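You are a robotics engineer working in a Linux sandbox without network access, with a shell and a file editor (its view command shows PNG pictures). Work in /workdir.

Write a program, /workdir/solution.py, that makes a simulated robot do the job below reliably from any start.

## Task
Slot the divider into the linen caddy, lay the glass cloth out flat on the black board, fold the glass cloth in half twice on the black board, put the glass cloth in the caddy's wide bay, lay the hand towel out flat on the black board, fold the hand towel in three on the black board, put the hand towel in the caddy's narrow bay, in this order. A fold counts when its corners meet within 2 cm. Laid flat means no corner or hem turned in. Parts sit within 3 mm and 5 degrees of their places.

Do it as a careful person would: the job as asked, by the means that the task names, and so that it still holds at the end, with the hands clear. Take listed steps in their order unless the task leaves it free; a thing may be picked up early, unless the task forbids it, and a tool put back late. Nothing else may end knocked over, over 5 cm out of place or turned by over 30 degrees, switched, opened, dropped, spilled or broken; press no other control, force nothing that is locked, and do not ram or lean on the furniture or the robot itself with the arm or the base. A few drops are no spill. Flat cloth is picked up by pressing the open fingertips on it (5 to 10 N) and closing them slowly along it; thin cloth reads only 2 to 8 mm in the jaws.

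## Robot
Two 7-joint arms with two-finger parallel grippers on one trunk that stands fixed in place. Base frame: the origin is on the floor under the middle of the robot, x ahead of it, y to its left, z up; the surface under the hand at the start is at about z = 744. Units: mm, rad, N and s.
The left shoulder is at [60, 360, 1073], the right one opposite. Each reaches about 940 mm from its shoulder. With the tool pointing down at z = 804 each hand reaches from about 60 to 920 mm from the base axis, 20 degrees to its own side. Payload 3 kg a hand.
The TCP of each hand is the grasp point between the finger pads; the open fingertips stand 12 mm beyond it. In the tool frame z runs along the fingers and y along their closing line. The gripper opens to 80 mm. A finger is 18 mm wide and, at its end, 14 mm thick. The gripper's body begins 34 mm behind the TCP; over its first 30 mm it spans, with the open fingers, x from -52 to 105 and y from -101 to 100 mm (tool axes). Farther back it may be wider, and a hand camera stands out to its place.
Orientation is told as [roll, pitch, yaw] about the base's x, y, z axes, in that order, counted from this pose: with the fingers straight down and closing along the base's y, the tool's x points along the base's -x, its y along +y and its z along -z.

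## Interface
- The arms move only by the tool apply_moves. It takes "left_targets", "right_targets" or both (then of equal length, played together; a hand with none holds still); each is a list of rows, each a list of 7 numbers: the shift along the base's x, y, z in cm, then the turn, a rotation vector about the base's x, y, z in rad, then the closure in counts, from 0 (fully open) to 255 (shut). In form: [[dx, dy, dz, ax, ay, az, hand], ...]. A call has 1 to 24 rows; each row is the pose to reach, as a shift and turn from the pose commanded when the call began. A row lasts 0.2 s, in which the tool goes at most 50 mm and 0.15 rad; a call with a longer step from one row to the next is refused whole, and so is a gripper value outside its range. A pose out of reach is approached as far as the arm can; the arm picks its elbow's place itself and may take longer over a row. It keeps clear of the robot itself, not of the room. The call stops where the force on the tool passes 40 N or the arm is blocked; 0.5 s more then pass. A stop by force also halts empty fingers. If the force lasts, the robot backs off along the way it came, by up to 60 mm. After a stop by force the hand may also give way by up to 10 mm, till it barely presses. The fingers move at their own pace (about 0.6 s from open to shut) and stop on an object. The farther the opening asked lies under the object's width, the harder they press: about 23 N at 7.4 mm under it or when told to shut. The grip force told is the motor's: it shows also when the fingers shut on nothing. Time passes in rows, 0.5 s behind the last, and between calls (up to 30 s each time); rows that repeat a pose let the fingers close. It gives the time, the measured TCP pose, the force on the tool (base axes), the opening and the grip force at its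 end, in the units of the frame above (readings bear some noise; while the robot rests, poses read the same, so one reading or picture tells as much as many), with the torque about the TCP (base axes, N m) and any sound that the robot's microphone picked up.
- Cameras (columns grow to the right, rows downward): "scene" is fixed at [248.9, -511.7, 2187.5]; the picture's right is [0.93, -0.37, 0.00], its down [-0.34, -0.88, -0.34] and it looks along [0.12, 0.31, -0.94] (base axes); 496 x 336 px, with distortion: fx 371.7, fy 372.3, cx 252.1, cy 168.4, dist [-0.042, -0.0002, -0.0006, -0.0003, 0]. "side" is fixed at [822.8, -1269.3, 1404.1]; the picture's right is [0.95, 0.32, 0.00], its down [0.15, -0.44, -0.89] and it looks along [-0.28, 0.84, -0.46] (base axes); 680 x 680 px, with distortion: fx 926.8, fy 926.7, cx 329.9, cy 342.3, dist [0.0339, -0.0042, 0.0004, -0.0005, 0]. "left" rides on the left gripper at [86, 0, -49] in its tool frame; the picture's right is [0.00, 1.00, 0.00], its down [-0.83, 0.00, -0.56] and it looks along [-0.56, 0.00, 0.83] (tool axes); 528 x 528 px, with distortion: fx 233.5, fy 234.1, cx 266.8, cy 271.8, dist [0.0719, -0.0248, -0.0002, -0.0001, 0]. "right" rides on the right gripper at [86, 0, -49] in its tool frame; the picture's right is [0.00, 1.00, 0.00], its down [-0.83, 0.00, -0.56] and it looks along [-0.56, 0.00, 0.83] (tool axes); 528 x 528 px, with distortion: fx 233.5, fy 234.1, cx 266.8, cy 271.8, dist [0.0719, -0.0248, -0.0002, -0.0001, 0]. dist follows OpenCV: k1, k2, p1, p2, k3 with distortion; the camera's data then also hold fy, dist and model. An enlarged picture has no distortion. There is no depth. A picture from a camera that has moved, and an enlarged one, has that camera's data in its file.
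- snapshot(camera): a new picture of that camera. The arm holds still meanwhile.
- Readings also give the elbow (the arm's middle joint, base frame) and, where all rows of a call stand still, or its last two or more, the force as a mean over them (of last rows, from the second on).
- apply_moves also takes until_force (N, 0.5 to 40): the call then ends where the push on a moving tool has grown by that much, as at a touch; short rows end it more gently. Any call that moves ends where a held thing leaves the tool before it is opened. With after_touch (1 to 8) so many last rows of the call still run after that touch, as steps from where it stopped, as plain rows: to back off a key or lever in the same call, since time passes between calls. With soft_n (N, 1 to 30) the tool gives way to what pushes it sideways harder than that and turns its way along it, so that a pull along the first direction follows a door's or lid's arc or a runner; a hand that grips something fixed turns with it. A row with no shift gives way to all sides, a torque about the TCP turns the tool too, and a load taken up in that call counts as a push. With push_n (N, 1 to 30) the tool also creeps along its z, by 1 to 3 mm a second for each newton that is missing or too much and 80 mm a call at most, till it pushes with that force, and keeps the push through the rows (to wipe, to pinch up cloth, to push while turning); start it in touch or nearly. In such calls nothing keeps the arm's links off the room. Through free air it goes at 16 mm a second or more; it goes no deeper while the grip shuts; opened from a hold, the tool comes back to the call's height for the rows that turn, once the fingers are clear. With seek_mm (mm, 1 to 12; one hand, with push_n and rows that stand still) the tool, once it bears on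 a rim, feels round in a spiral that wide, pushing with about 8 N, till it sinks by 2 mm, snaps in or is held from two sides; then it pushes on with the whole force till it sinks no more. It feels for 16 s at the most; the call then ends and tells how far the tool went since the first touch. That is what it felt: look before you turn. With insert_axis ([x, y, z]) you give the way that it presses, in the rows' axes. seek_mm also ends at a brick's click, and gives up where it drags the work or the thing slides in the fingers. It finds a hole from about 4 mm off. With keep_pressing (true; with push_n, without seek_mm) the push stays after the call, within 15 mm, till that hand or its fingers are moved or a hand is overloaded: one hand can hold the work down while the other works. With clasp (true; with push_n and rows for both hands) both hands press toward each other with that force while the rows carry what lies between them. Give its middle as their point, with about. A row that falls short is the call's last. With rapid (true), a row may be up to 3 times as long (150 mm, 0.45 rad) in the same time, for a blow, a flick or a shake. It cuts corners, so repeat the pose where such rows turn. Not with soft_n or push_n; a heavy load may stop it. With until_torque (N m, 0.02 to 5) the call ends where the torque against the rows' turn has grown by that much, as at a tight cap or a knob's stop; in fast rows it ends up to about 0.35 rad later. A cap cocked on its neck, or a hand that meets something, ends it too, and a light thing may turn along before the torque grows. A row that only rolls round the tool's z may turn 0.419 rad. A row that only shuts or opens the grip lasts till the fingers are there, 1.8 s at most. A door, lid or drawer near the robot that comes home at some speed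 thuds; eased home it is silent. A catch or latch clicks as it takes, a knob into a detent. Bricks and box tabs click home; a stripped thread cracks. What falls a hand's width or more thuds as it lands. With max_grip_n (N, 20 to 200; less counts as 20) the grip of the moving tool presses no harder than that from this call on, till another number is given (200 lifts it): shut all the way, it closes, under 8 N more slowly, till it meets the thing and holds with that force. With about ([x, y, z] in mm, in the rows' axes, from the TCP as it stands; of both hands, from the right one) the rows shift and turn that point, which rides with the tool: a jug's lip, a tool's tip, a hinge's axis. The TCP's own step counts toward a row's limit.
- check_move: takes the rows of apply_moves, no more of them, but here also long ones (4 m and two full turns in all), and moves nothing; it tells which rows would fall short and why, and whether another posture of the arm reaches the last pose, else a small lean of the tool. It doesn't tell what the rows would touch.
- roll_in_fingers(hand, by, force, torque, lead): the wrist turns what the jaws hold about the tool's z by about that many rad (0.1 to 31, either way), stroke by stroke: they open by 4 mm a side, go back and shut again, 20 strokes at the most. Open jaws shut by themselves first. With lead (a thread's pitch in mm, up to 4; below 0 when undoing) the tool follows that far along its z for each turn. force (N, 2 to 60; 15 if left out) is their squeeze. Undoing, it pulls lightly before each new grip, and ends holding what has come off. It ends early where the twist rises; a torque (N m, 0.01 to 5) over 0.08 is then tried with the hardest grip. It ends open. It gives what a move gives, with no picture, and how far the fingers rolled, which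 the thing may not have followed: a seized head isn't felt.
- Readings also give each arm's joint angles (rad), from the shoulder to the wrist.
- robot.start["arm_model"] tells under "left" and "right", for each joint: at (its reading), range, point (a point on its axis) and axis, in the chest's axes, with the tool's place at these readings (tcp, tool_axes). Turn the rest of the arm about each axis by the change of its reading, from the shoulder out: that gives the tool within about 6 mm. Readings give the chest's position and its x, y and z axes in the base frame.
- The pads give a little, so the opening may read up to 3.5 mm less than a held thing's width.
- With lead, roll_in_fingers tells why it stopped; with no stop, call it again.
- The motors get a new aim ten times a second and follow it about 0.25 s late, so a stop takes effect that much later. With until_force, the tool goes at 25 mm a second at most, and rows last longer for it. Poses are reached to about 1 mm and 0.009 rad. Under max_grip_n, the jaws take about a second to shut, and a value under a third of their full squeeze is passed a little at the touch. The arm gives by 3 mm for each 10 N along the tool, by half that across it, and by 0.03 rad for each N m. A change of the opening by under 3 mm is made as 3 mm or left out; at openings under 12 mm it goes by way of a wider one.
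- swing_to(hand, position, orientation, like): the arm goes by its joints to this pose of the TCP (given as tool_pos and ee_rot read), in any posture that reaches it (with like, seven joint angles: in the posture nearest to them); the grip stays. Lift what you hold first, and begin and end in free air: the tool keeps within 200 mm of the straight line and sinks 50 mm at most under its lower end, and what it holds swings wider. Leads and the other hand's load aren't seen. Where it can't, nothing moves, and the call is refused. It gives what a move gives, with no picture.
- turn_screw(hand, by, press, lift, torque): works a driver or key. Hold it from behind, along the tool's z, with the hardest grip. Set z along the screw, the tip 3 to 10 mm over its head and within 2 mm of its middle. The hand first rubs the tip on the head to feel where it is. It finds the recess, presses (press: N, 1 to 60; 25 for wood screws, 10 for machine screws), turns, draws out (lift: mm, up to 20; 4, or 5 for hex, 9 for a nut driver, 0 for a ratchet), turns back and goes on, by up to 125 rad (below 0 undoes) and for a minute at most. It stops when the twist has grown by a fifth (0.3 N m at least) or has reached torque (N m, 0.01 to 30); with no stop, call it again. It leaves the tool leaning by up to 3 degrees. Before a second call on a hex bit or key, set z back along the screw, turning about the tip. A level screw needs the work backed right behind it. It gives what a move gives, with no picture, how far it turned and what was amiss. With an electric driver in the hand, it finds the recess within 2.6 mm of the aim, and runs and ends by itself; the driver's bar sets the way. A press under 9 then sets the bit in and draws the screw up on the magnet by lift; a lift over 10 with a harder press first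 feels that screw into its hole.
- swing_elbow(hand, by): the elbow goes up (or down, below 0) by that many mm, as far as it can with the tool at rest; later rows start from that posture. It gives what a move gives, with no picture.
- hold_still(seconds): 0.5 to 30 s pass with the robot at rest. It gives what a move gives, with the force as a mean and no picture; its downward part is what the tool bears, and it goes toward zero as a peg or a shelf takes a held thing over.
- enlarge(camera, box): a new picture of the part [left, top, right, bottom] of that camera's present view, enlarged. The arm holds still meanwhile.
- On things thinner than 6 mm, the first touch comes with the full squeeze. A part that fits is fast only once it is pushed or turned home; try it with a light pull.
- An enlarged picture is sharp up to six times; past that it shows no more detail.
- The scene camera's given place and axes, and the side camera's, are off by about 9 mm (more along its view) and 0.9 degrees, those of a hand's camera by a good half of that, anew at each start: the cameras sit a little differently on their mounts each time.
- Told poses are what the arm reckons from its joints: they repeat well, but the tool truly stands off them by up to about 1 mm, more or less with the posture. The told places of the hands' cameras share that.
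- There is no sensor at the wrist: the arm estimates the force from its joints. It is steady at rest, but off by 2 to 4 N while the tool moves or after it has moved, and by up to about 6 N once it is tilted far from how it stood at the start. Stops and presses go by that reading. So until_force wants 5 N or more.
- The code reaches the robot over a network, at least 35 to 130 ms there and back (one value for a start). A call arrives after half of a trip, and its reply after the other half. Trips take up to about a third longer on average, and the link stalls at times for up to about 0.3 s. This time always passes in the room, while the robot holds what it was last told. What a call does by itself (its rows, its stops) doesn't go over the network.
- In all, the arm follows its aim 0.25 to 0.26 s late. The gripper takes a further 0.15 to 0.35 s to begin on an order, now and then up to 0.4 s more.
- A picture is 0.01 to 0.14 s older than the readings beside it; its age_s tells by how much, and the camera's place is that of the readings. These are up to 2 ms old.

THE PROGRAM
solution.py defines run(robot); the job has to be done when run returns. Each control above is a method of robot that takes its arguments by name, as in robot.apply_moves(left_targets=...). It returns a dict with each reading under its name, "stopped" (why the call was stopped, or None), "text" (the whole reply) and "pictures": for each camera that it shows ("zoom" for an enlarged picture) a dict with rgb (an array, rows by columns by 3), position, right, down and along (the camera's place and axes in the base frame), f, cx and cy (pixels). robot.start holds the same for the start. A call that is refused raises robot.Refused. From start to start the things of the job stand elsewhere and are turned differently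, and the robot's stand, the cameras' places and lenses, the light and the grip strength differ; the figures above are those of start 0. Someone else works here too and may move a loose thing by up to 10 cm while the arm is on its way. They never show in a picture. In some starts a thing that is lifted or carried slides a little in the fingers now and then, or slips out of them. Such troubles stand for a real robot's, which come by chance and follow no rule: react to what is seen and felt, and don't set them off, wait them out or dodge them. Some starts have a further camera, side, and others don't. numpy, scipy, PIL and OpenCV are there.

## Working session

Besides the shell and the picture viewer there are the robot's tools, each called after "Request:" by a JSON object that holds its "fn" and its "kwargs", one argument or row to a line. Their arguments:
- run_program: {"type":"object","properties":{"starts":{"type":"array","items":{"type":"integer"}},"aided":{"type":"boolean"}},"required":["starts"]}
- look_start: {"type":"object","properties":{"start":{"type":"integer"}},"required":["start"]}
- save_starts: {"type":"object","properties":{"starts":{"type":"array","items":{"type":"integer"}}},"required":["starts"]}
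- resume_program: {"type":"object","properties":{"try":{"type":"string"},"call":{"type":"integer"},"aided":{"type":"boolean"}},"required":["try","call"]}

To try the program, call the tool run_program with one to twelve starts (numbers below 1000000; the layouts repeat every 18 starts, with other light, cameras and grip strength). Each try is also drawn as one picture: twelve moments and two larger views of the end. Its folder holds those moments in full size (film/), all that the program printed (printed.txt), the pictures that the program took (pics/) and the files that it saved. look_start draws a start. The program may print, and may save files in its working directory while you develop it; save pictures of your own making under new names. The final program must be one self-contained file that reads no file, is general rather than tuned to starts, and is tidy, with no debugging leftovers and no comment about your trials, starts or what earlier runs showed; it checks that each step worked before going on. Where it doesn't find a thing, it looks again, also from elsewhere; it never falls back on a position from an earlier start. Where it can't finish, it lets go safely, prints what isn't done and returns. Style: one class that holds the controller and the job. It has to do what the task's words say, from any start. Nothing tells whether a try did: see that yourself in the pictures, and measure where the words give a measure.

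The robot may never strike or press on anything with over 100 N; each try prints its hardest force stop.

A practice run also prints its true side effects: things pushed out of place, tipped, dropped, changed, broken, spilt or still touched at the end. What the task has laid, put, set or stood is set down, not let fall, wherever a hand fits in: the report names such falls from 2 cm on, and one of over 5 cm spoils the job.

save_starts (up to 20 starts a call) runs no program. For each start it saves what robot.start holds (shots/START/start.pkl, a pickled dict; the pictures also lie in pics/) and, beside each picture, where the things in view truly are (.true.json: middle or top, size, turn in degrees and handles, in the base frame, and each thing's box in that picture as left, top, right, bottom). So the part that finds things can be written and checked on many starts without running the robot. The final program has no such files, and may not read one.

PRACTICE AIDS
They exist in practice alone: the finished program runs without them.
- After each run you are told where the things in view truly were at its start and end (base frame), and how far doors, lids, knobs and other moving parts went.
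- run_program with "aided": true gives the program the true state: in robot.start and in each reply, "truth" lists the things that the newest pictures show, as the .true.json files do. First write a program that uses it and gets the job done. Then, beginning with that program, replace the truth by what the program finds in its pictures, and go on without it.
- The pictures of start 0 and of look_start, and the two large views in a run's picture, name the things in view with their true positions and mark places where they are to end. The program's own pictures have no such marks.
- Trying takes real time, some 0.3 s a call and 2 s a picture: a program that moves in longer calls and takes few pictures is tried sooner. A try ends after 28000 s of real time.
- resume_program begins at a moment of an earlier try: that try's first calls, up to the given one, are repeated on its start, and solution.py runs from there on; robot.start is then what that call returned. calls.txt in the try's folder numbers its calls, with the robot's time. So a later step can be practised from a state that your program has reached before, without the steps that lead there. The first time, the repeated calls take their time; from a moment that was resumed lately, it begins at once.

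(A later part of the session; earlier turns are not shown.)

```bash
cd /workdir && cat src/g_fold.py; time python3 t14.py 2>&1 | tail -20
```

```text
    # ------------------------------------------------------------------ folding

    def measure(self, cloth, frame, layers, strict):
        """The outline and the corners of a folded cloth that lies about a footprint, its first side across the crease.

        Corners that miss each other make it too long or skew; unless strict, only a sure miss counts.
        """
        outline = self.find_cloth(cloth, frame.middle, 380.0, layers)
        corners, size, leeway = outline.corners(frame.yaw)[0], folded_size(cloth, layers), 1.0 if strict else 2.1
        errors = (side_lengths(corners).reshape(2, 2) - size) / leeway
        least, most = (-20, 12) if layers == 2 else (-6, 8)
        self.dbg("measured", outline=outline.points, layers=layers, strict=strict, errors=errors.ravel() * leeway, skew=skew_of(corners), blunt=outline.corners(frame.yaw)[1], strays=outline.strays(corners), corners=corners.round().tolist())
        if (np.any(errors < (least, -11)) or np.any(errors > (most, 0.065 * size[1]))
                or max(skew_of(corners), outline.strays(corners)) > 12 * leeway):
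            raise Trouble("the %s isn't folded true" % cloth.name)
        return outline, corners

    def approach(self, cloth, outline, plan, wary):
        """Take the hands over their nips; if wary, False where the cloth no longer lies within its outline."""
        if self.travel(self.over(plan.nips, plan.poses, 135)):
            return False
        shown = np.concatenate([outline.edges_shown(self.picture(hand), cloth) for hand in plan.nips])
        self.dbg("pair", shown=np.mean(shown), count=len(shown), nips={h: tuple(n) for h, n in plan.nips.items()})
        return not wary or np.sum(~shown) <= 0.2 * len(shown)

    def shove(self, cloth, frame, layers, toward, plan_next, bar=np.inf):
        """Slide a folded cloth toward a place, as far as the board goes and turned as best suits the next step.

        Returns its new footprint; None, with nothing moved, if the next step wouldn't cost less than a bar there.
        """
        best = bar, None
        for swing in sorted(np.arange(6, -7, -1) * 0.29, key=abs):
            goal = Frame(self.board.middle, frame.yaw + swing, frame.size)
            room = self.board.size / 2 - 32 - np.abs(self.board.local(goal.corners())).max(axis=0)
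            if 0.2 * abs(swing) < best[0] and room.min() >= 0:
                goal = goal._replace(middle=self.board.world(np.clip(self.board.local(toward), -room, room)))
                plans = [plan_next(goal._replace(yaw=goal.yaw + play)) for play in (-0.12, 0.12)]
                cost = 0.2 * abs(swing) + max(plan.cost if plan else np.inf for plan in plans)
                best = (cost, goal) if cost < best[0] - 0.05 else best
        if best[1]:
            self.slide(*(f._replace(middle=f.world((-25, 0))) for f in (frame, best[1])), layers * cloth.layer / 2)
        elif bar == np.inf:
            raise Trouble("the %s can't be brought within reach" % cloth.name)
        return best[1]

    def arch_stages(self, arch):
        """The stages from over the fold down to where the hem is let go, and on; None for one out of reach.

        The third rolls the fold to its place, as lower down a pull only drags the whole cloth. The hands lean
        ahead and keep the cloth taut, so that the hem falls forward.
        """
        rise, pull = arch.rise, arch.pull
        path = ((rise - 10, rise - 30), (rise - 20, rise - 34), (0.6 * rise - pull, 0.6 * rise), (0.36 * rise - pull, 0.36 * rise),
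                (HEM_DROP - 4 - 0.3 * pull, HEM_DROP), (-20.0, HEM_DROP + 8))
        for (back, up), tilt in zip(path, [arch.peek] + [-HEM_TILT] * 5):
            points = {h: goal + at_height(-back * arch.way, up) for h, goal in arch.goals.items()}
            yield self.stance(points, arch.yaws, lean=lean_toward(tilt * arch.way))

    def fold_options(self, cloth, near, far, insets, layers, shift):
        """The ways to bring two corners, one for each hand, toward two others so that so many layers result.

        For a first fold the cloth is lifted whole and its free end laid down where the held one lay, or by a shift
        further in; the hands lay the lower part and come back with the upper. A second fold is turned over.
        """
        held, short_of = layers // 2, (cloth.long / 3 + 15) * (cloth.layers - layers == 1)
        span, across = np.mean([far[h] - near[h] for h in HANDS], axis=0), unit(near["left"] - near["right"])
        length, bite = np.linalg.norm(span), (cloth.bite, DOUBLE_BITE)[held - 1]
        rise, flap = (length - short_of) / 2, HEM_FLAP[layers]
        if layers > 2:
            inward = way = unit(span)
            far, lifts = {h: far[h] - bite / 2 * way for h in HANDS}, [(0.65 * rise, 0.8 * rise)]
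        else:
            inward = unit(span - (span @ across) * across)
            way, far = -inward, {h: near[h] + shift * inward for h in HANDS}
            lifts = [(0.24 * length, 0.56 * length), (0.24 * length, length + 5), (shift - RUN_UP, length + 14), (shift - RUN_UP + 20, length - 3),
                     (shift + 93, length - 64), (shift + length - rise + 12, rise - 18)]
        after = Frame.around([at - back * way for at in far.values() for back in (0, length - rise)], angle_of(way))
        nips = {h: Nip.at_edge(near[h] - SIDE[h] * insets[h] * across, inward, bite, held * cloth.layer, 7.0)._replace(stacked=held > 1)
                for h in HANDS}
        runs = {h: (far[h] - nips[h].at) @ way - short_of - flap for h in HANDS}
        goals = {h: at_height(nips[h].at + runs[h] * way - SIDE[h] * HEM_SLACK * across, BOARD_Z + 0.6 * loft(cloth, layers)) for h in HANDS}
        for cost, poses in self.pinch_stances(nips, held * cloth.layer):
            arch = Arch(goals, way, rise - flap, FOLD_PULL[layers], {h: poses[h].yaw for h in HANDS}, 0.3 * (short_of > 0))
            stages = list(takewhile(bool, self.arch_stages(arch)))
            up = len(stages) == 6 and [self.stance({h: at_height(nips[h].at + ahead * inward, BOARD_Z + height) for h in HANDS}, arch.yaws)
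                                       for ahead, height in [(34.0, 48.0)] + lifts]
            if up and all(up) and min(pose.at[0] for stage in up for pose in stage.values()) > NEAREST_X:
                upright = sum(np.linalg.norm(pose.lean + lean_toward(HEM_TILT * way)) for pose in stages[4].values())
                cost += sum(0.2 * SIDE[h] * heading(arch.yaws[h]) @ across + 0.2 for h in HANDS) + 3 * upright
                cost += max(60 - min(self.arm_gap(poses), self.arm_gap(stages[4])), 0) / 40
                cost += max(self.board.outside(after.corners()).max() + 45, 0) / 100
                yield Fold(cost, near, nips, poses, up, arch, far, after, layers, [min(HANDS, key=insets.get)] * (held - 1))

    def plan_fold(self, cloth, corners, layers):
        """The best fold into so many layers across the side between the first two corners; None if there is none.

        Before a fold into four layers that side is the crease. A fold into three carries the second corner toward
        the first; any other may go either way.
        """
        insets = np.repeat(DOUBLE_INSETS if layers == 4 else (HEM_INSET, HEM_INSET), 2)
        ends, options = [[1, 2], [2, 1]] + [[0, 3], [3, 0]] * (layers != 3), []
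        for end, shift in product(np.array(ends), (0.0,) if layers > 2 else (20.0, 60.0, 100.0, 140.0)):
            if abs(wrap(angle_of(corners[end[0]] - corners[end[1]]) - 1.25)) < 1.7:
                near, far, inset = (dict(zip(HANDS, pair)) for pair in (corners[end], corners[end ^ 1], insets[end]))
                options += self.fold_options(cloth, near, far, inset, layers, shift)
        return min(options, key=lambda plan: plan.cost, default=None)

    def stays_behind(self, hand, cloth, plan):
        """Whether a hand that has lifted a corner still sees a hem behind the place of its pinch."""
        nip, inward = plan.nips[hand], unit(plan.near[OTHER[hand]] - plan.near[hand])
        hem = hem_seen(self.picture(hand), cloth, self.board, at_height(nip.at, BOARD_Z), -nip.closing, np.outer(np.arange(14.0, 44.0), inward), 50.0)
        self.dbg("behind", hand=hand, count=int(np.sum(np.array(hem) > 0)), w=[self.width(h) for h in HANDS])
        return np.sum(np.array(hem) > 0) > 15

    def take_corners(self, cloth, plan):
        """Pinch two corners with all their layers and lift them a little; False if they lie on the board again."""
        if not self.pinch(plan.nips, plan.poses, 4.0, at_height(8 * plan.nips["left"].closing, 25)):
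            return False
        self.move(plan.up[:1], 24.0)
        if all(map(self.holds, HANDS)) and max(map(self.width, HANDS)) < WAD and not any(self.stays_behind(h, cloth, plan) for h in plan.loose):
            return True
        self.put_back(plan.nips, plan.poses)
        return False

    def corner_shift(self, hand, cloth, expected, way, across):
        """How far from where it is expected a hand's camera sees a corner, ahead and to the left; nan if unseen."""
        view = self.picture(hand)
        view.last_row = 0.3
        return corner_seen(view, cloth, self.board, expected, np.array([way, SIDE[hand] * across])) * (1, SIDE[hand])

    def fold(self, cloth, outline, plan, wary):
        """Carry two corners over, steering by the two that stay; False if it hasn't taken them up.

        A lower part that has been laid with a corner turned in is lifted and laid again.
        """
        def go(stages, pace):
            if self.move(stages, pace) or not all(map(self.holds, HANDS)):
                raise Trouble("the %s has slipped or caught" % cloth.name)

        def look():
            return np.array([self.corner_shift(h, cloth, arch.goals[h] + offsets[h], way, across) for h in HANDS])

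        if not (self.approach(cloth, outline, plan, wary) and self.take_corners(cloth, plan)):
            return False
        arch, way = plan.arch, plan.arch.way
        across = normal_of(way) * np.sign(normal_of(way) @ (plan.far["left"] - plan.far["right"]))
        offsets = {h: at_height(plan.far[h], outline.z) - arch.goals[h] for h in HANDS}
        stages = list(self.arch_stages(arch))
        for attempt in range(3 if plan.layers == 2 else 1):
            go(plan.up[1 + (attempt > 0):], 38.0)
            go(stages[:1], 24.0)
            seen = look()
            self.dbg("fold up", seen=seen.tolist())
            if seen[0, 1] - seen[1, 1] > -12:
                break
        ahead, aside = np.nan_to_num(np.where(np.isnan(seen), seen[::-1], seen)).T
        arch = arch.moved(np.outer(ahead, way) + aside.mean() * across)
        stages = [new or old for new, old in zip(self.arch_stages(arch), stages)]
        go(stages[1:5], 24.0)
        self.dbg("fold down", way=way, w=[self.width(h) for h in HANDS], lean=[self.pose(h).lean for h in HANDS], goals=arch.goals)
        self.grip(HANDS, [20.0])
        self.dbg("opened")
        self.move(stages[5:], 12.0)
        self.dbg("stroked")
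        self.move([self.shifted(HANDS, 100 * UP)])
        self.dbg("landed")
        hem = sum(arch.goals.values())[:2] / 2 + 6 * way
        self.smooth(plan.after._replace(middle=hem - plan.after.size[0] / 2 * way, yaw=angle_of(way)), plan.layers * cloth.layer)
        self.dbg("smoothed")
        self.held = list(plan.after.corners()[::3]) * 3
        return True

    def fold_again(self, cloth, sheet, strict):
        """Make the second fold of a cloth that lies about a footprint, its hems ahead.

        Returns the packet's footprint, with its first side leading to an end that has only hems.
        """
        for attempt in range(8):
            outline, corners = self.measure(cloth, sheet, 2, strict and not attempt)
            sheet = Frame.through(corners)
            corners = np.roll(corners, int(cloth is GLASS_CLOTH), axis=0)
            plan = self.plan_fold(cloth, corners, cloth.layers) if self.board.outside(corners).max() < -10 else None
            self.log("second fold", plan and plan.cost)
            lying, bar = Frame.through(corners), plan.cost - (2.0 if attempt or cloth is HAND_TOWEL else 0.1) if plan else np.inf
            goal = self.shove(cloth, lying, 2, BETWEEN_HANDS, lambda frame: self.plan_fold(cloth, frame.corners(), cloth.layers), bar)
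            if goal:
                sheet = Frame(goal.middle, sheet.yaw + goal.yaw - lying.yaw, sheet.size)
            elif self.fold(cloth, outline, plan, attempt % 3 < 2):
                return plan.after.facing(sheet.yaw + np.pi / 2 * (cloth is HAND_TOWEL))
        raise Trouble("the %s can't be taken up for its second fold" % cloth.name)
  g [0 0]0.05 0.1 0.5 0.1 0.0 [6 0]0.05 (-) shove0.9 2nd 1.2 [-86  44]2.49 gap47 lean[0.12 0.12] carry 0.1 carry 0.1 4.3s
  h [0 0]0.05 0.0 0.0 0.0 0.0 [35  1]0.05 (0.0) 2nd 0.0 [-12   0]-3.09 gap95 lean[0.1 0.1] carry 0.2 carry 0.2 0.9s
(625, 28)
  g [-25 -19]0.00 0.0 0.9 0.4 0.1 [-18 -20]0.00 (-) shove1.4 2nd 1.2 [-119  -20]3.02 gap47 lean[0.12 0.12] carry 0.2 carry 0.2 3.8s
  h [-30 -10]0.05 0.0 0.2 0.0 0.0 [ 5 -8]0.05 (0.0) 2nd 0.0 [-42 -10]-3.09 gap95 lean[0.1 0.1] carry 0.2 carry 0.2 0.8s
(575, -322)
  g [-5 15]0.15 0.2 1.9 0.2 0.3 [27 19]-2.99 (-) shove-1.7 2nd 1.7 [-113   79]3.12 gap52 lean[0.22 0.08] carry 0.2 carry 0.2 5.0s
  h [-25  15]0.40 0.9 1.2 1.0 1.0 [-29  13]0.40 (1.6) 2nd 1.6 [-73  -5]-2.74 gap53 lean[0.13 0.13] carry 0.2 carry 0.2 1.9s
(525, -72)
  g [5 0]0.05 0.1 0.1 0.1 0.0 [51  2]0.05 (-) shove0.9 2nd 1.2 [-51  44]2.49 gap47 lean[0.12 0.12] carry 0.1 carry 0.1 4.5s
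  h [0 0]0.05 0.0 0.0 0.0 0.0 [35  1]0.05 (0.0) 2nd 0.0 [-12   0]-3.09 gap93 lean[0.1 0.1] carry 0.2 carry 0.2 0.8s
(525, -372)
  g [-5 15]0.15 0.2 1.7 0.3 0.6 [27 19]-2.99 (-) shove1.4 2nd 2.9 [53 78]0.03 gap40 lean[0.18 0.18] carry 0.2 carry 0.2 5.7s
  h [-25  15]0.40 0.9 1.6 1.1 1.2 [-29  13]0.40 (1.6) 2nd 1.6 [-73  -5]-2.74 gap47 lean[0.13 0.13] carry 0.2 carry 0.2 3.5s
(625, -222)
  g [-20  30]0.05 0.4 0.2 0.0 0.1 [-106   25]-3.09 (4.0) shove1.4 2nd 1.4 [-124   74]3.07 gap52 lean[0.15 0.12] carry 0.2 carry 0.2 5.5s
  h [-55  60]0.05 0.3 0.1 0.0 0.1 [-90  58]-3.09 (0.2) 2nd 0.2 [-42  60]0.05 gap86 lean[0.1 0.1] carry 0.2 carry 0.2 0.9s
(525, -272)
  g [ 0 10]0.15 0.2 0.3 0.7 0.2 [-32   5]0.15 (-) shove-1.7 2nd 1.3 [-63  79]3.12 gap47 lean[0.12 0.12] carry 0.2 carry 0.2 5.8s
  h [-10  45]0.10 0.2 0.8 0.3 0.0 [-54  40]0.10 (0.7) 2nd 0.7 [-101   35]-3.04 gap60 lean[0.1 0.1] carry 0.2 carry 0.2 1.7s
real	0m38.567s
user	1m13.324s
sys	0m0.076s
```

```bash
cd /workdir && head -20 t14.py; cat off.py; cat src/c_motion.py
```

```text
from t8 import *
from multiprocessing import Pool
J.pulls=(6.,6.)
def _slide(s,a,b,t):
    s.travel=lambda *a:True
    LinenJob.slide(s,a,b,t)
J.slide=_slide
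def f(c):
    j=job(c);out=[]
    for cl in(GLASS_CLOTH,HAND_TOWEL):
        j.heap=Frame(j.board.world((170,380)),0.,np.array([190.,220])) if cl is GLASS_CLOTH else None
        A=j.plan_place(cl.long,cl.short,True);r=[];t=time.time();S=lambda F:'%s%.2f'%((F.middle-c).astype(int),F.yaw)
        for dx,dy,da in((15,25,-.12),(15,-25,.12),(-15,-25,-.12),(0,0,0)):
            F=Frame(A.middle+(dx,dy),A.yaw+da,A.size);p=j.plan_fold(cl,F.corners(),2);r.append('%.1f'%p.cost if p else '--')
        try:
            r.append(S(p.after));k=np.roll(p.after.corners(),int(cl is GLASS_CLOTH),axis=0);q=j.plan_fold(cl,k,cl.layers)
            r.append('(%.1f)'%q.cost if q else '(-)')
            if 1:
                L=Frame.through(k);g=j.shove(cl,L,2,BETWEEN_HANDS,lambda fr:j.plan_fold(cl,fr.corners(),cl.layers),q.cost-(2 if cl is HAND_TOWEL else .1) if q else np.inf)
                if g: r.append('shove%.1f'%(g.yaw-L.yaw));q=j.plan_fold(cl,g.corners(),cl.layers)
import glob,pickle,os,sys,time
import numpy as np,cv2
from mont import *
np.set_printoptions(precision=2,suppress=True,linewidth=200)
for f in sorted(glob.glob('/workdir/src/[a-y]*_*.py')): pass
_src=''.join(open(f).read() for f in sorted(glob.glob('/workdir/src/[a-y]*_*.py')))
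open('/tmp/core_src.py','w').write(_src)
exec(compile(_src,'/tmp/core_src.py','exec'))
def load(f):
    d=pickle.load(open(f,'rb'));d['pic']['rgb']=np.ascontiguousarray(cv2.imdecode(d['pic']['rgb'],1)[:,:,::-1]);d['file']=f;return d
def loadrun(r): return [load(f) for f in sorted(glob.glob(r+'/p*.pkl'))]
def vw(run,n):
    """View as the program saw it (zooms take the gain of the previous picture)"""
    d=load(run+'/p%04d.pkl'%n);e=d['extra'];c=d['cam'];v=View(d['pic'],e['mount'].get(c),e['tint'].get(c,1.))
    if d['pic']['f']>245 and c in HANDS:
        for m in range(n-1,n-4,-1):
            if os.path.exists(run+'/p%04d.pkl'%m): v.gain=vw(run,m)[0].gain;break
    else:
        rgb=v.rgb;top=is_green(cv2.blur(rgb,(5,5)))&prism_mask(v,Frame(*e['table']),TABLE_Z,TABLE_Z)
        if top.sum()>200:v.gain=v.gain*100/np.percentile(rgb[top][:,1],60)
    return v,d
def dbgs(run): return sorted((pickle.load(open(f,'rb')) for f in sorted(glob.glob(run+'/d*.pkl'))),key=lambda d:d['n'])
def sheet(tiles,n):
    tiles=tiles+[tiles[0]*0]*(-len(tiles)%n);cv2.imwrite('/workdir/view/a.png',np.vstack([np.hstack(tiles[i:i+n]) for i in range(0,len(tiles),n)]))

class LinenJob:
    """The controller and the job."""

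    def __init__(self, robot):
        self.robot = robot
        self.state = robot.start
        chest = np.array(robot.start["chest position"])
        self.shoulder = {h: chest + robot.start["arm_model"][h]["point"][0] for h in HANDS}
        self.opening = {h: 80.0 for h in HANDS}
        self.sunk = {h: 0.0 for h in HANDS}
        self.mount = {h: np.zeros(6) for h in HANDS}
        self.tint = {}
        self.held = []
        self.arm_room = ARM_GAP
        self.table = self.board = self.caddy = self.slot = self.heap = None

    # ------------------------------------------------------------------ arm geometry

    def tcp(self, hand):
        return np.array(self.state[hand + "_tool_pos"], float)

    def axes(self, hand):
        return Rotation.from_euler("xyz", self.state[hand + "_ee_rot"]).as_matrix() @ TOOL_DOWN

    def width(self, hand):
        return float(self.state[hand + "_width"])

    def force(self, hand):
        return np.array(self.state[hand + "_force"], float)

    def push(self, hand):
        return -self.force(hand) @ self.axes(hand)[:, 2]

    def bearing(self, hand, at):
        return angle_of(np.asarray(at)[:2] - self.shoulder[hand][:2])

    def pose(self, hand):
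        """The present pose, with the yaw counted within the wrist's range."""
        at, axes = self.tcp(hand), self.axes(hand)
        cross = np.cross(-UP, axes[:, 2])
        lean = unit(cross) * np.arctan2(np.linalg.norm(cross), -axes[2, 2])
        yaw = angle_of((turn(-lean) @ axes @ TOOL_DOWN)[:, 0])
        middle = self.bearing(hand, at) + SIDE[hand] * np.mean(YAW_RANGE)
        return Pose(at, middle + wrap(yaw - middle), self.opening[hand], lean)

    def yaws(self, hand, at, yaw, period=np.pi):
        """Those of the equivalent yaws that the wrist can take at a place."""
        bearing = self.bearing(hand, at)
        options = bearing + wrap(yaw - bearing, period) + period * np.arange(-2, 3)
        return [y for y in options if YAW_RANGE[0] <= SIDE[hand] * (y - bearing) <= YAW_RANGE[1]]

    def needed_lean(self, hand, at):
        """The least outward lean of the fingers with which a place is reached; None if there is none."""
        offset = np.asarray(at) - self.shoulder[hand]
        tilt = np.linspace(-0.7, 1.3, 401)
        out = np.hypot(*offset[:2]) - HAND_LENGTH * np.sin(tilt) - WRIST_OFFSET * np.cos(tilt)
        up = offset[2] + HAND_LENGTH * np.cos(tilt) - WRIST_OFFSET * np.sin(tilt)
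        span = np.hypot(out, up)
        fits = tilt[(span <= WRIST_FAR) & (span >= WRIST_NEAR) & (out >= WRIST_OUT)]
        return float(fits[np.argmin(np.abs(fits))]) if len(fits) else None

    def lean_for(self, hand, at):
        tilt = self.needed_lean(hand, at)
        if tilt is None:
            raise Trouble("a place is out of the %s hand's reach" % hand)
        return lean_toward(heading(self.bearing(hand, at)) * tilt)

    def wrist(self, hand, at, along):
        """Where the wrist is, from the shoulder, with the TCP at a place and the fingers along a direction."""
        offset = at - HAND_LENGTH * along - self.shoulder[hand]
        return offset - WRIST_OFFSET * unit(offset - (offset @ along) * along)

    def reaches(self, hand, pose):
        wrist = self.wrist(hand, pose.at, tool_axes(pose.yaw, pose.lean)[:, 2])
        twist = SIDE[hand] * (pose.yaw - self.bearing(hand, pose.at))
        return (WRIST_NEAR <= np.linalg.norm(wrist) <= WRIST_FAR and np.hypot(*wrist[:2]) >= WRIST_OUT
                and YAW_RANGE[0] <= twist <= YAW_RANGE[1])

    def clears(self, pose):
        """Whether gripper and camera keep off the table and the caddy in a pose."""
        under = pose.at + UNDERSIDE @ tool_axes(pose.yaw, pose.lean).T
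        return bool(np.all(under[:, 2] > np.where(self.caddy.outside(under) < 6, RIM_Z + 1.5, BOARD_Z + 9)))

    def fitted(self, hand, point, yaw, lean, axis):
        """The pose with the fingertips at a point that leans about an axis no further than it must; or None."""
        for tilt in np.outer(np.arange(33) * 0.04, (1, -1)).ravel()[1:]:
            leaning = lean + tilt * axis
            pose = Pose(point - FINGERTIP * tool_axes(yaw, leaning)[:, 2], yaw, None, leaning)
            if self.reaches(hand, pose) and self.clears(pose):
                return pose
        return None

    def stance(self, points, yaws, dips=None, lean=0.0):
        """Poses that bring the fingertips of one hand or both to points; None if there are none.

        Hands that come close lean apart. With dips, a hand leans by these along its closing line and by no more.
        """
        best = None
        for splay in np.arange(5) * 0.08:
            poses = {}
            for hand, point in points.items():
                wish = lean + lean_toward(splay * unit(points.get(OTHER[hand], point) - point))
                axis = lean_toward(heading(yaws[hand] if dips else self.bearing(hand, point)))
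                poses[hand] = self.fitted(hand, point, yaws[hand], (wish @ axis) * axis + dips[hand] if dips else wish, axis)
                if poses[hand] is None:
                    return best
            spare = np.inf if len(poses) == 1 else self.arm_gap(poses) - self.arm_room
            if spare > max(30 - 100 * splay, 0):
                return poses
            best = best or (poses if spare > 0 else None)
        return best

    def arm_spheres(self, hand, pose):
        """Spheres (x, y, z, radius) that cover forearm, wrist, gripper and camera in a pose."""
        lean = self.lean_for(hand, pose.at) if pose.lean is None else pose.lean
        axes, shoulder = tool_axes(pose.yaw, lean), self.shoulder[hand]
        wrist = self.wrist(hand, pose.at, axes[:, 2])
        span, ahead = np.linalg.norm(wrist), unit(wrist)
        foot = (UPPER_ARM ** 2 - FOREARM ** 2 + span ** 2) / (2 * span)
        elbow = foot * ahead + np.sqrt(max(UPPER_ARM ** 2 - foot ** 2, 0)) * unit(UP - ahead[2] * ahead)
        plate = at_height(unit(normal_of(ahead)), 0.0)
        links = [[*(shoulder + wrist + t * (elbow - wrist) + aside * plate), radius]
                 for t, aside, radius in ((0, 0, 58), (0, 80, 50), (0.17, 75, 48), (0.35, 55, 48), (0.45, 0, 60),
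                                          (0.63, 0, 65), (0.8, 0, 80), (1, 0, 100))]
        return np.vstack([links, np.c_[pose.at + HAND_SPHERES[:, :3] @ axes.T, HAND_SPHERES[:, 3]]])

    def arm_gap(self, poses):
        """The clearance between the two arms in these poses."""
        a, b = (self.arm_spheres(hand, poses[hand]) for hand in HANDS)
        return float((np.linalg.norm(a[:, None, :3] - b[None, :, :3], axis=2) - a[:, None, 3] - b[None, :, 3]).min())

    # ------------------------------------------------------------------ moving

    def apply(self, rows, **options):
        """Play rows of (TCP, tool axes, opening) for one hand or both."""
        for hand, poses in rows.items():
            axes = self.axes(hand)
            origin = self.tcp(hand) + self.sunk[hand] * axes[:, 2]
            options[hand + "_targets"] = [
                [*((at - origin) / 10).tolist(), *turn_between(axes, aim).tolist(), int(round(255 * (1 - gap / 80)))]
                for at, aim, gap in poses]
        self.state = self.robot.apply_moves(**options)
        for hand, poses in rows.items():
            self.opening[hand] = poses[-1][2]
            self.sunk[hand] = GIVE * max(self.push(hand), 0) * ("push_n" in options and not self.state["stopped"])
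        return self.state["stopped"]

    def leg(self, hand, start, end, count):
        """Rows that lead from one pose to the next."""
        rest = start.lean - self.lean_for(hand, start.at) if end.lean is None else None
        rows = []
        for t in np.arange(count + 1) / count:
            at = start.at + t * (end.at - start.at)
            if end.lean is None:
                lean = self.lean_for(hand, at) + (1 - t) * rest
            else:
                lean = start.lean + t * (end.lean - start.lean)
            rows.append((at, tool_axes(start.yaw + t * (end.yaw - start.yaw), lean), end.opening))
        return rows, end._replace(lean=lean)

    def move(self, stages, pace=44.0, **options):
        """Lead hands through stages of {hand: pose}, at so many mm a row. Returns why it stopped, if it did."""
        rapid = pace > 46
        turn_pace = 0.36 if rapid else 0.135
        now = {hand: self.pose(hand) for hand in stages[0]}
        rows = {hand: [] for hand in now}
        for stage in stages:
            goals = {hand: Pose(now[hand].at if goal.at is None else np.asarray(goal.at, float),
                                now[hand].yaw if goal.yaw is None else goal.yaw,
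                                now[hand].opening if goal.opening is None else goal.opening, goal.lean)
                     for hand, goal in stage.items()}
            count = max(1, *(int(np.ceil(np.linalg.norm(goals[h].at - now[h].at) / pace)) for h in now))
            while True:
                legs = {hand: self.leg(hand, now[hand], goals[hand], count) for hand in now}
                widest = max(np.linalg.norm(turn_between(a[1], b[1]))
                             for part, _ in legs.values() for a, b in zip(part, part[1:]))
                if widest <= turn_pace:
                    break
                count = max(count + 1, int(count * widest / turn_pace))
            for hand, (part, now[hand]) in legs.items():
                rows[hand] += part[1:]
        if rapid:
            options["rapid"] = True
        return self.play(rows, **options)

    def play(self, rows, **options):
        """Play any number of rows; two hands whose arms meet lean apart and go on. Returns why it stopped, if it did."""
        splays = 3 * (len(rows) > 1)
        while all(rows.values()):
            stopped = self.apply({hand: rows[hand][:24] for hand in rows}, **options)
            misses = np.max([[np.linalg.norm(self.tcp(hand) - at) for at, _, _ in rows[hand][:24]] for hand in rows], axis=0)
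            reached = 24 if misses[-1] < 12 else np.argmin(misses)
            rows = {hand: rows[hand][reached:] for hand in rows}
            if splays and (stopped or reached < 24) and "other arm" in self.state["text"]:
                splays -= 1
                self.log("SPLAY", reached)
                for hand in rows:
                    tilt = turn(lean_toward(0.1 * unit((self.tcp(OTHER[hand]) - self.tcp(hand))[:2])))
                    here = self.tcp(hand), self.axes(hand), self.opening[hand]
                    rows[hand] = [(at, tilt @ axes, gap) for at, axes, gap in [here] + rows[hand]]
            elif stopped or not reached:
                return stopped or "fell short"
        return None

    def go(self, stages, pace=44.0):
        """A move that has to arrive."""
        stopped = self.move(stages, pace)
        if stopped:
            raise Trouble("a move ended early: %s" % stopped)

    def in_place(self, hand, openings, lean=np.zeros(3)):
        """Rows in which a hand stays where it is, but for leaning further and working its fingers."""
        return [(self.tcp(hand) + self.sunk[hand] * self.axes(hand)[:, 2], turn(lean) @ self.axes(hand), gap) for gap in openings]

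    def grip(self, hands, openings, **options):
        return self.apply({hand: self.in_place(hand, openings) for hand in hands}, **options)

    def rest_pose(self, hand):
        at = at_height(self.shoulder[hand][:2] + 400 * heading(0.75 * SIDE[hand]), 1080)
        return Pose(at, 0.0, 80.0, np.zeros(3))

    def camera_pose(self, hand, eye, yaw, tilt):
        """The pose that puts a hand's camera at a place, the fingers tilted back under it by an angle."""
        lean = lean_toward(-heading(yaw) * tilt)
        return Pose(eye - tool_axes(yaw, lean) @ CAMERA_MOUNT, yaw, 80.0, lean)

    def route_gap(self, stages):
        """The least clearance between the arms on the way through pairs of poses."""
        return min(self.arm_gap({h: Pose(*(p + t * (q - p) for p, q in zip(a[h], b[h]))) for h in HANDS})
                   for a, b in zip(stages, stages[1:]) for t in np.linspace(0, 1, 10))

    def travel(self, goals):
        """Take empty hands to poses by way of free air; a hand without one is parked. Returns why it stopped, if it did."""
        def shifted(poses, apart):
            across = at_height(unit((poses["left"].at - poses["right"].at)[:2]), 0.0)
            moved = {}
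            for hand, pose in poses.items():
                pose = pose._replace(at=at_height(pose.at, max(pose.at[2], TRAVEL_Z)))
                aside = pose._replace(at=pose.at + SIDE[hand] * apart * across)
                moved[hand] = aside if self.reaches(hand, aside) else pose
            return moved

        def parked(hand, pose):
            rest = self.rest_pose(hand)
            return rest._replace(yaw=self.bearing(hand, rest.at) + pose.yaw - self.bearing(hand, pose.at))

        self.untwist()
        goals = {hand: goals.get(hand) or self.rest_pose(hand) for hand in HANDS}
        now = {hand: self.pose(hand) for hand in HANDS}
        first, last, out, back = shifted(now, 0), shifted(goals, 0), shifted(now, 90), shifted(goals, 90)
        detours = [[], [back], [out], [out, back]] + [[{**first, h: back[h]}, back] for h in HANDS]
        detours.append([out] + [{h: parked(h, poses[h]) for h in HANDS} for poses in (now, goals)] + [back])
        wanted = min(50, self.arm_gap(first) - 3, self.arm_gap(last) - 3)
        detour = next((d for d in detours if self.route_gap([first, *d, last]) > wanted), detours[-1])
        stages = [first] * int(min(p.at[2] for p in now.values()) < TRAVEL_Z - 30) + detour + [last]
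        stages += [goals] * int(min(p.at[2] for p in goals.values()) < TRAVEL_Z)
        return self.move(stages, 100.0)

    def untwist(self):
        """Bring back an elbow that has swung aside or a wrist that has turned over, where the hand is in free air."""
        for hand in HANDS:
            pose, angles = self.pose(hand), self.state[hand + "_joint angles"]
            ahead = heading(self.bearing(hand, pose.at))
            elbow = self.state[hand + "_elbow"] - self.shoulder[hand]
            aside = elbow[:2] @ normal_of(unit(self.wrist(hand, pose.at, self.axes(hand)[:, 2])[:2]))
            if pose.at[2] > BOARD_Z + 100 and (abs(aside) > 110 or abs(angles[2]) > 1.0 or abs(angles[4]) > 1.4):
                base = -SIDE[hand] * angle_of(ahead)
                like = [base, np.arctan2(elbow[:2] @ ahead, elbow[2]) - 0.255, 0.0, angles[3], 0.0, abs(angles[5]),
                        base + SIDE[hand] * pose.yaw]
                upright = Rotation.from_matrix(tool_axes(pose.yaw, self.lean_for(hand, pose.at)) @ TOOL_DOWN)
                self.log("untwist", hand, aside, angles)
                try:
                    self.state = self.robot.swing_to(hand=hand, position=pose.at.tolist(), like=[float(a) for a in like],
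                                                     orientation=upright.as_euler("xyz").tolist())
                except self.robot.Refused:
                    self.log("UNTWIST REFUSED")
                    continue
                self.log("untwisted", self.state[hand + "_joint angles"])
```

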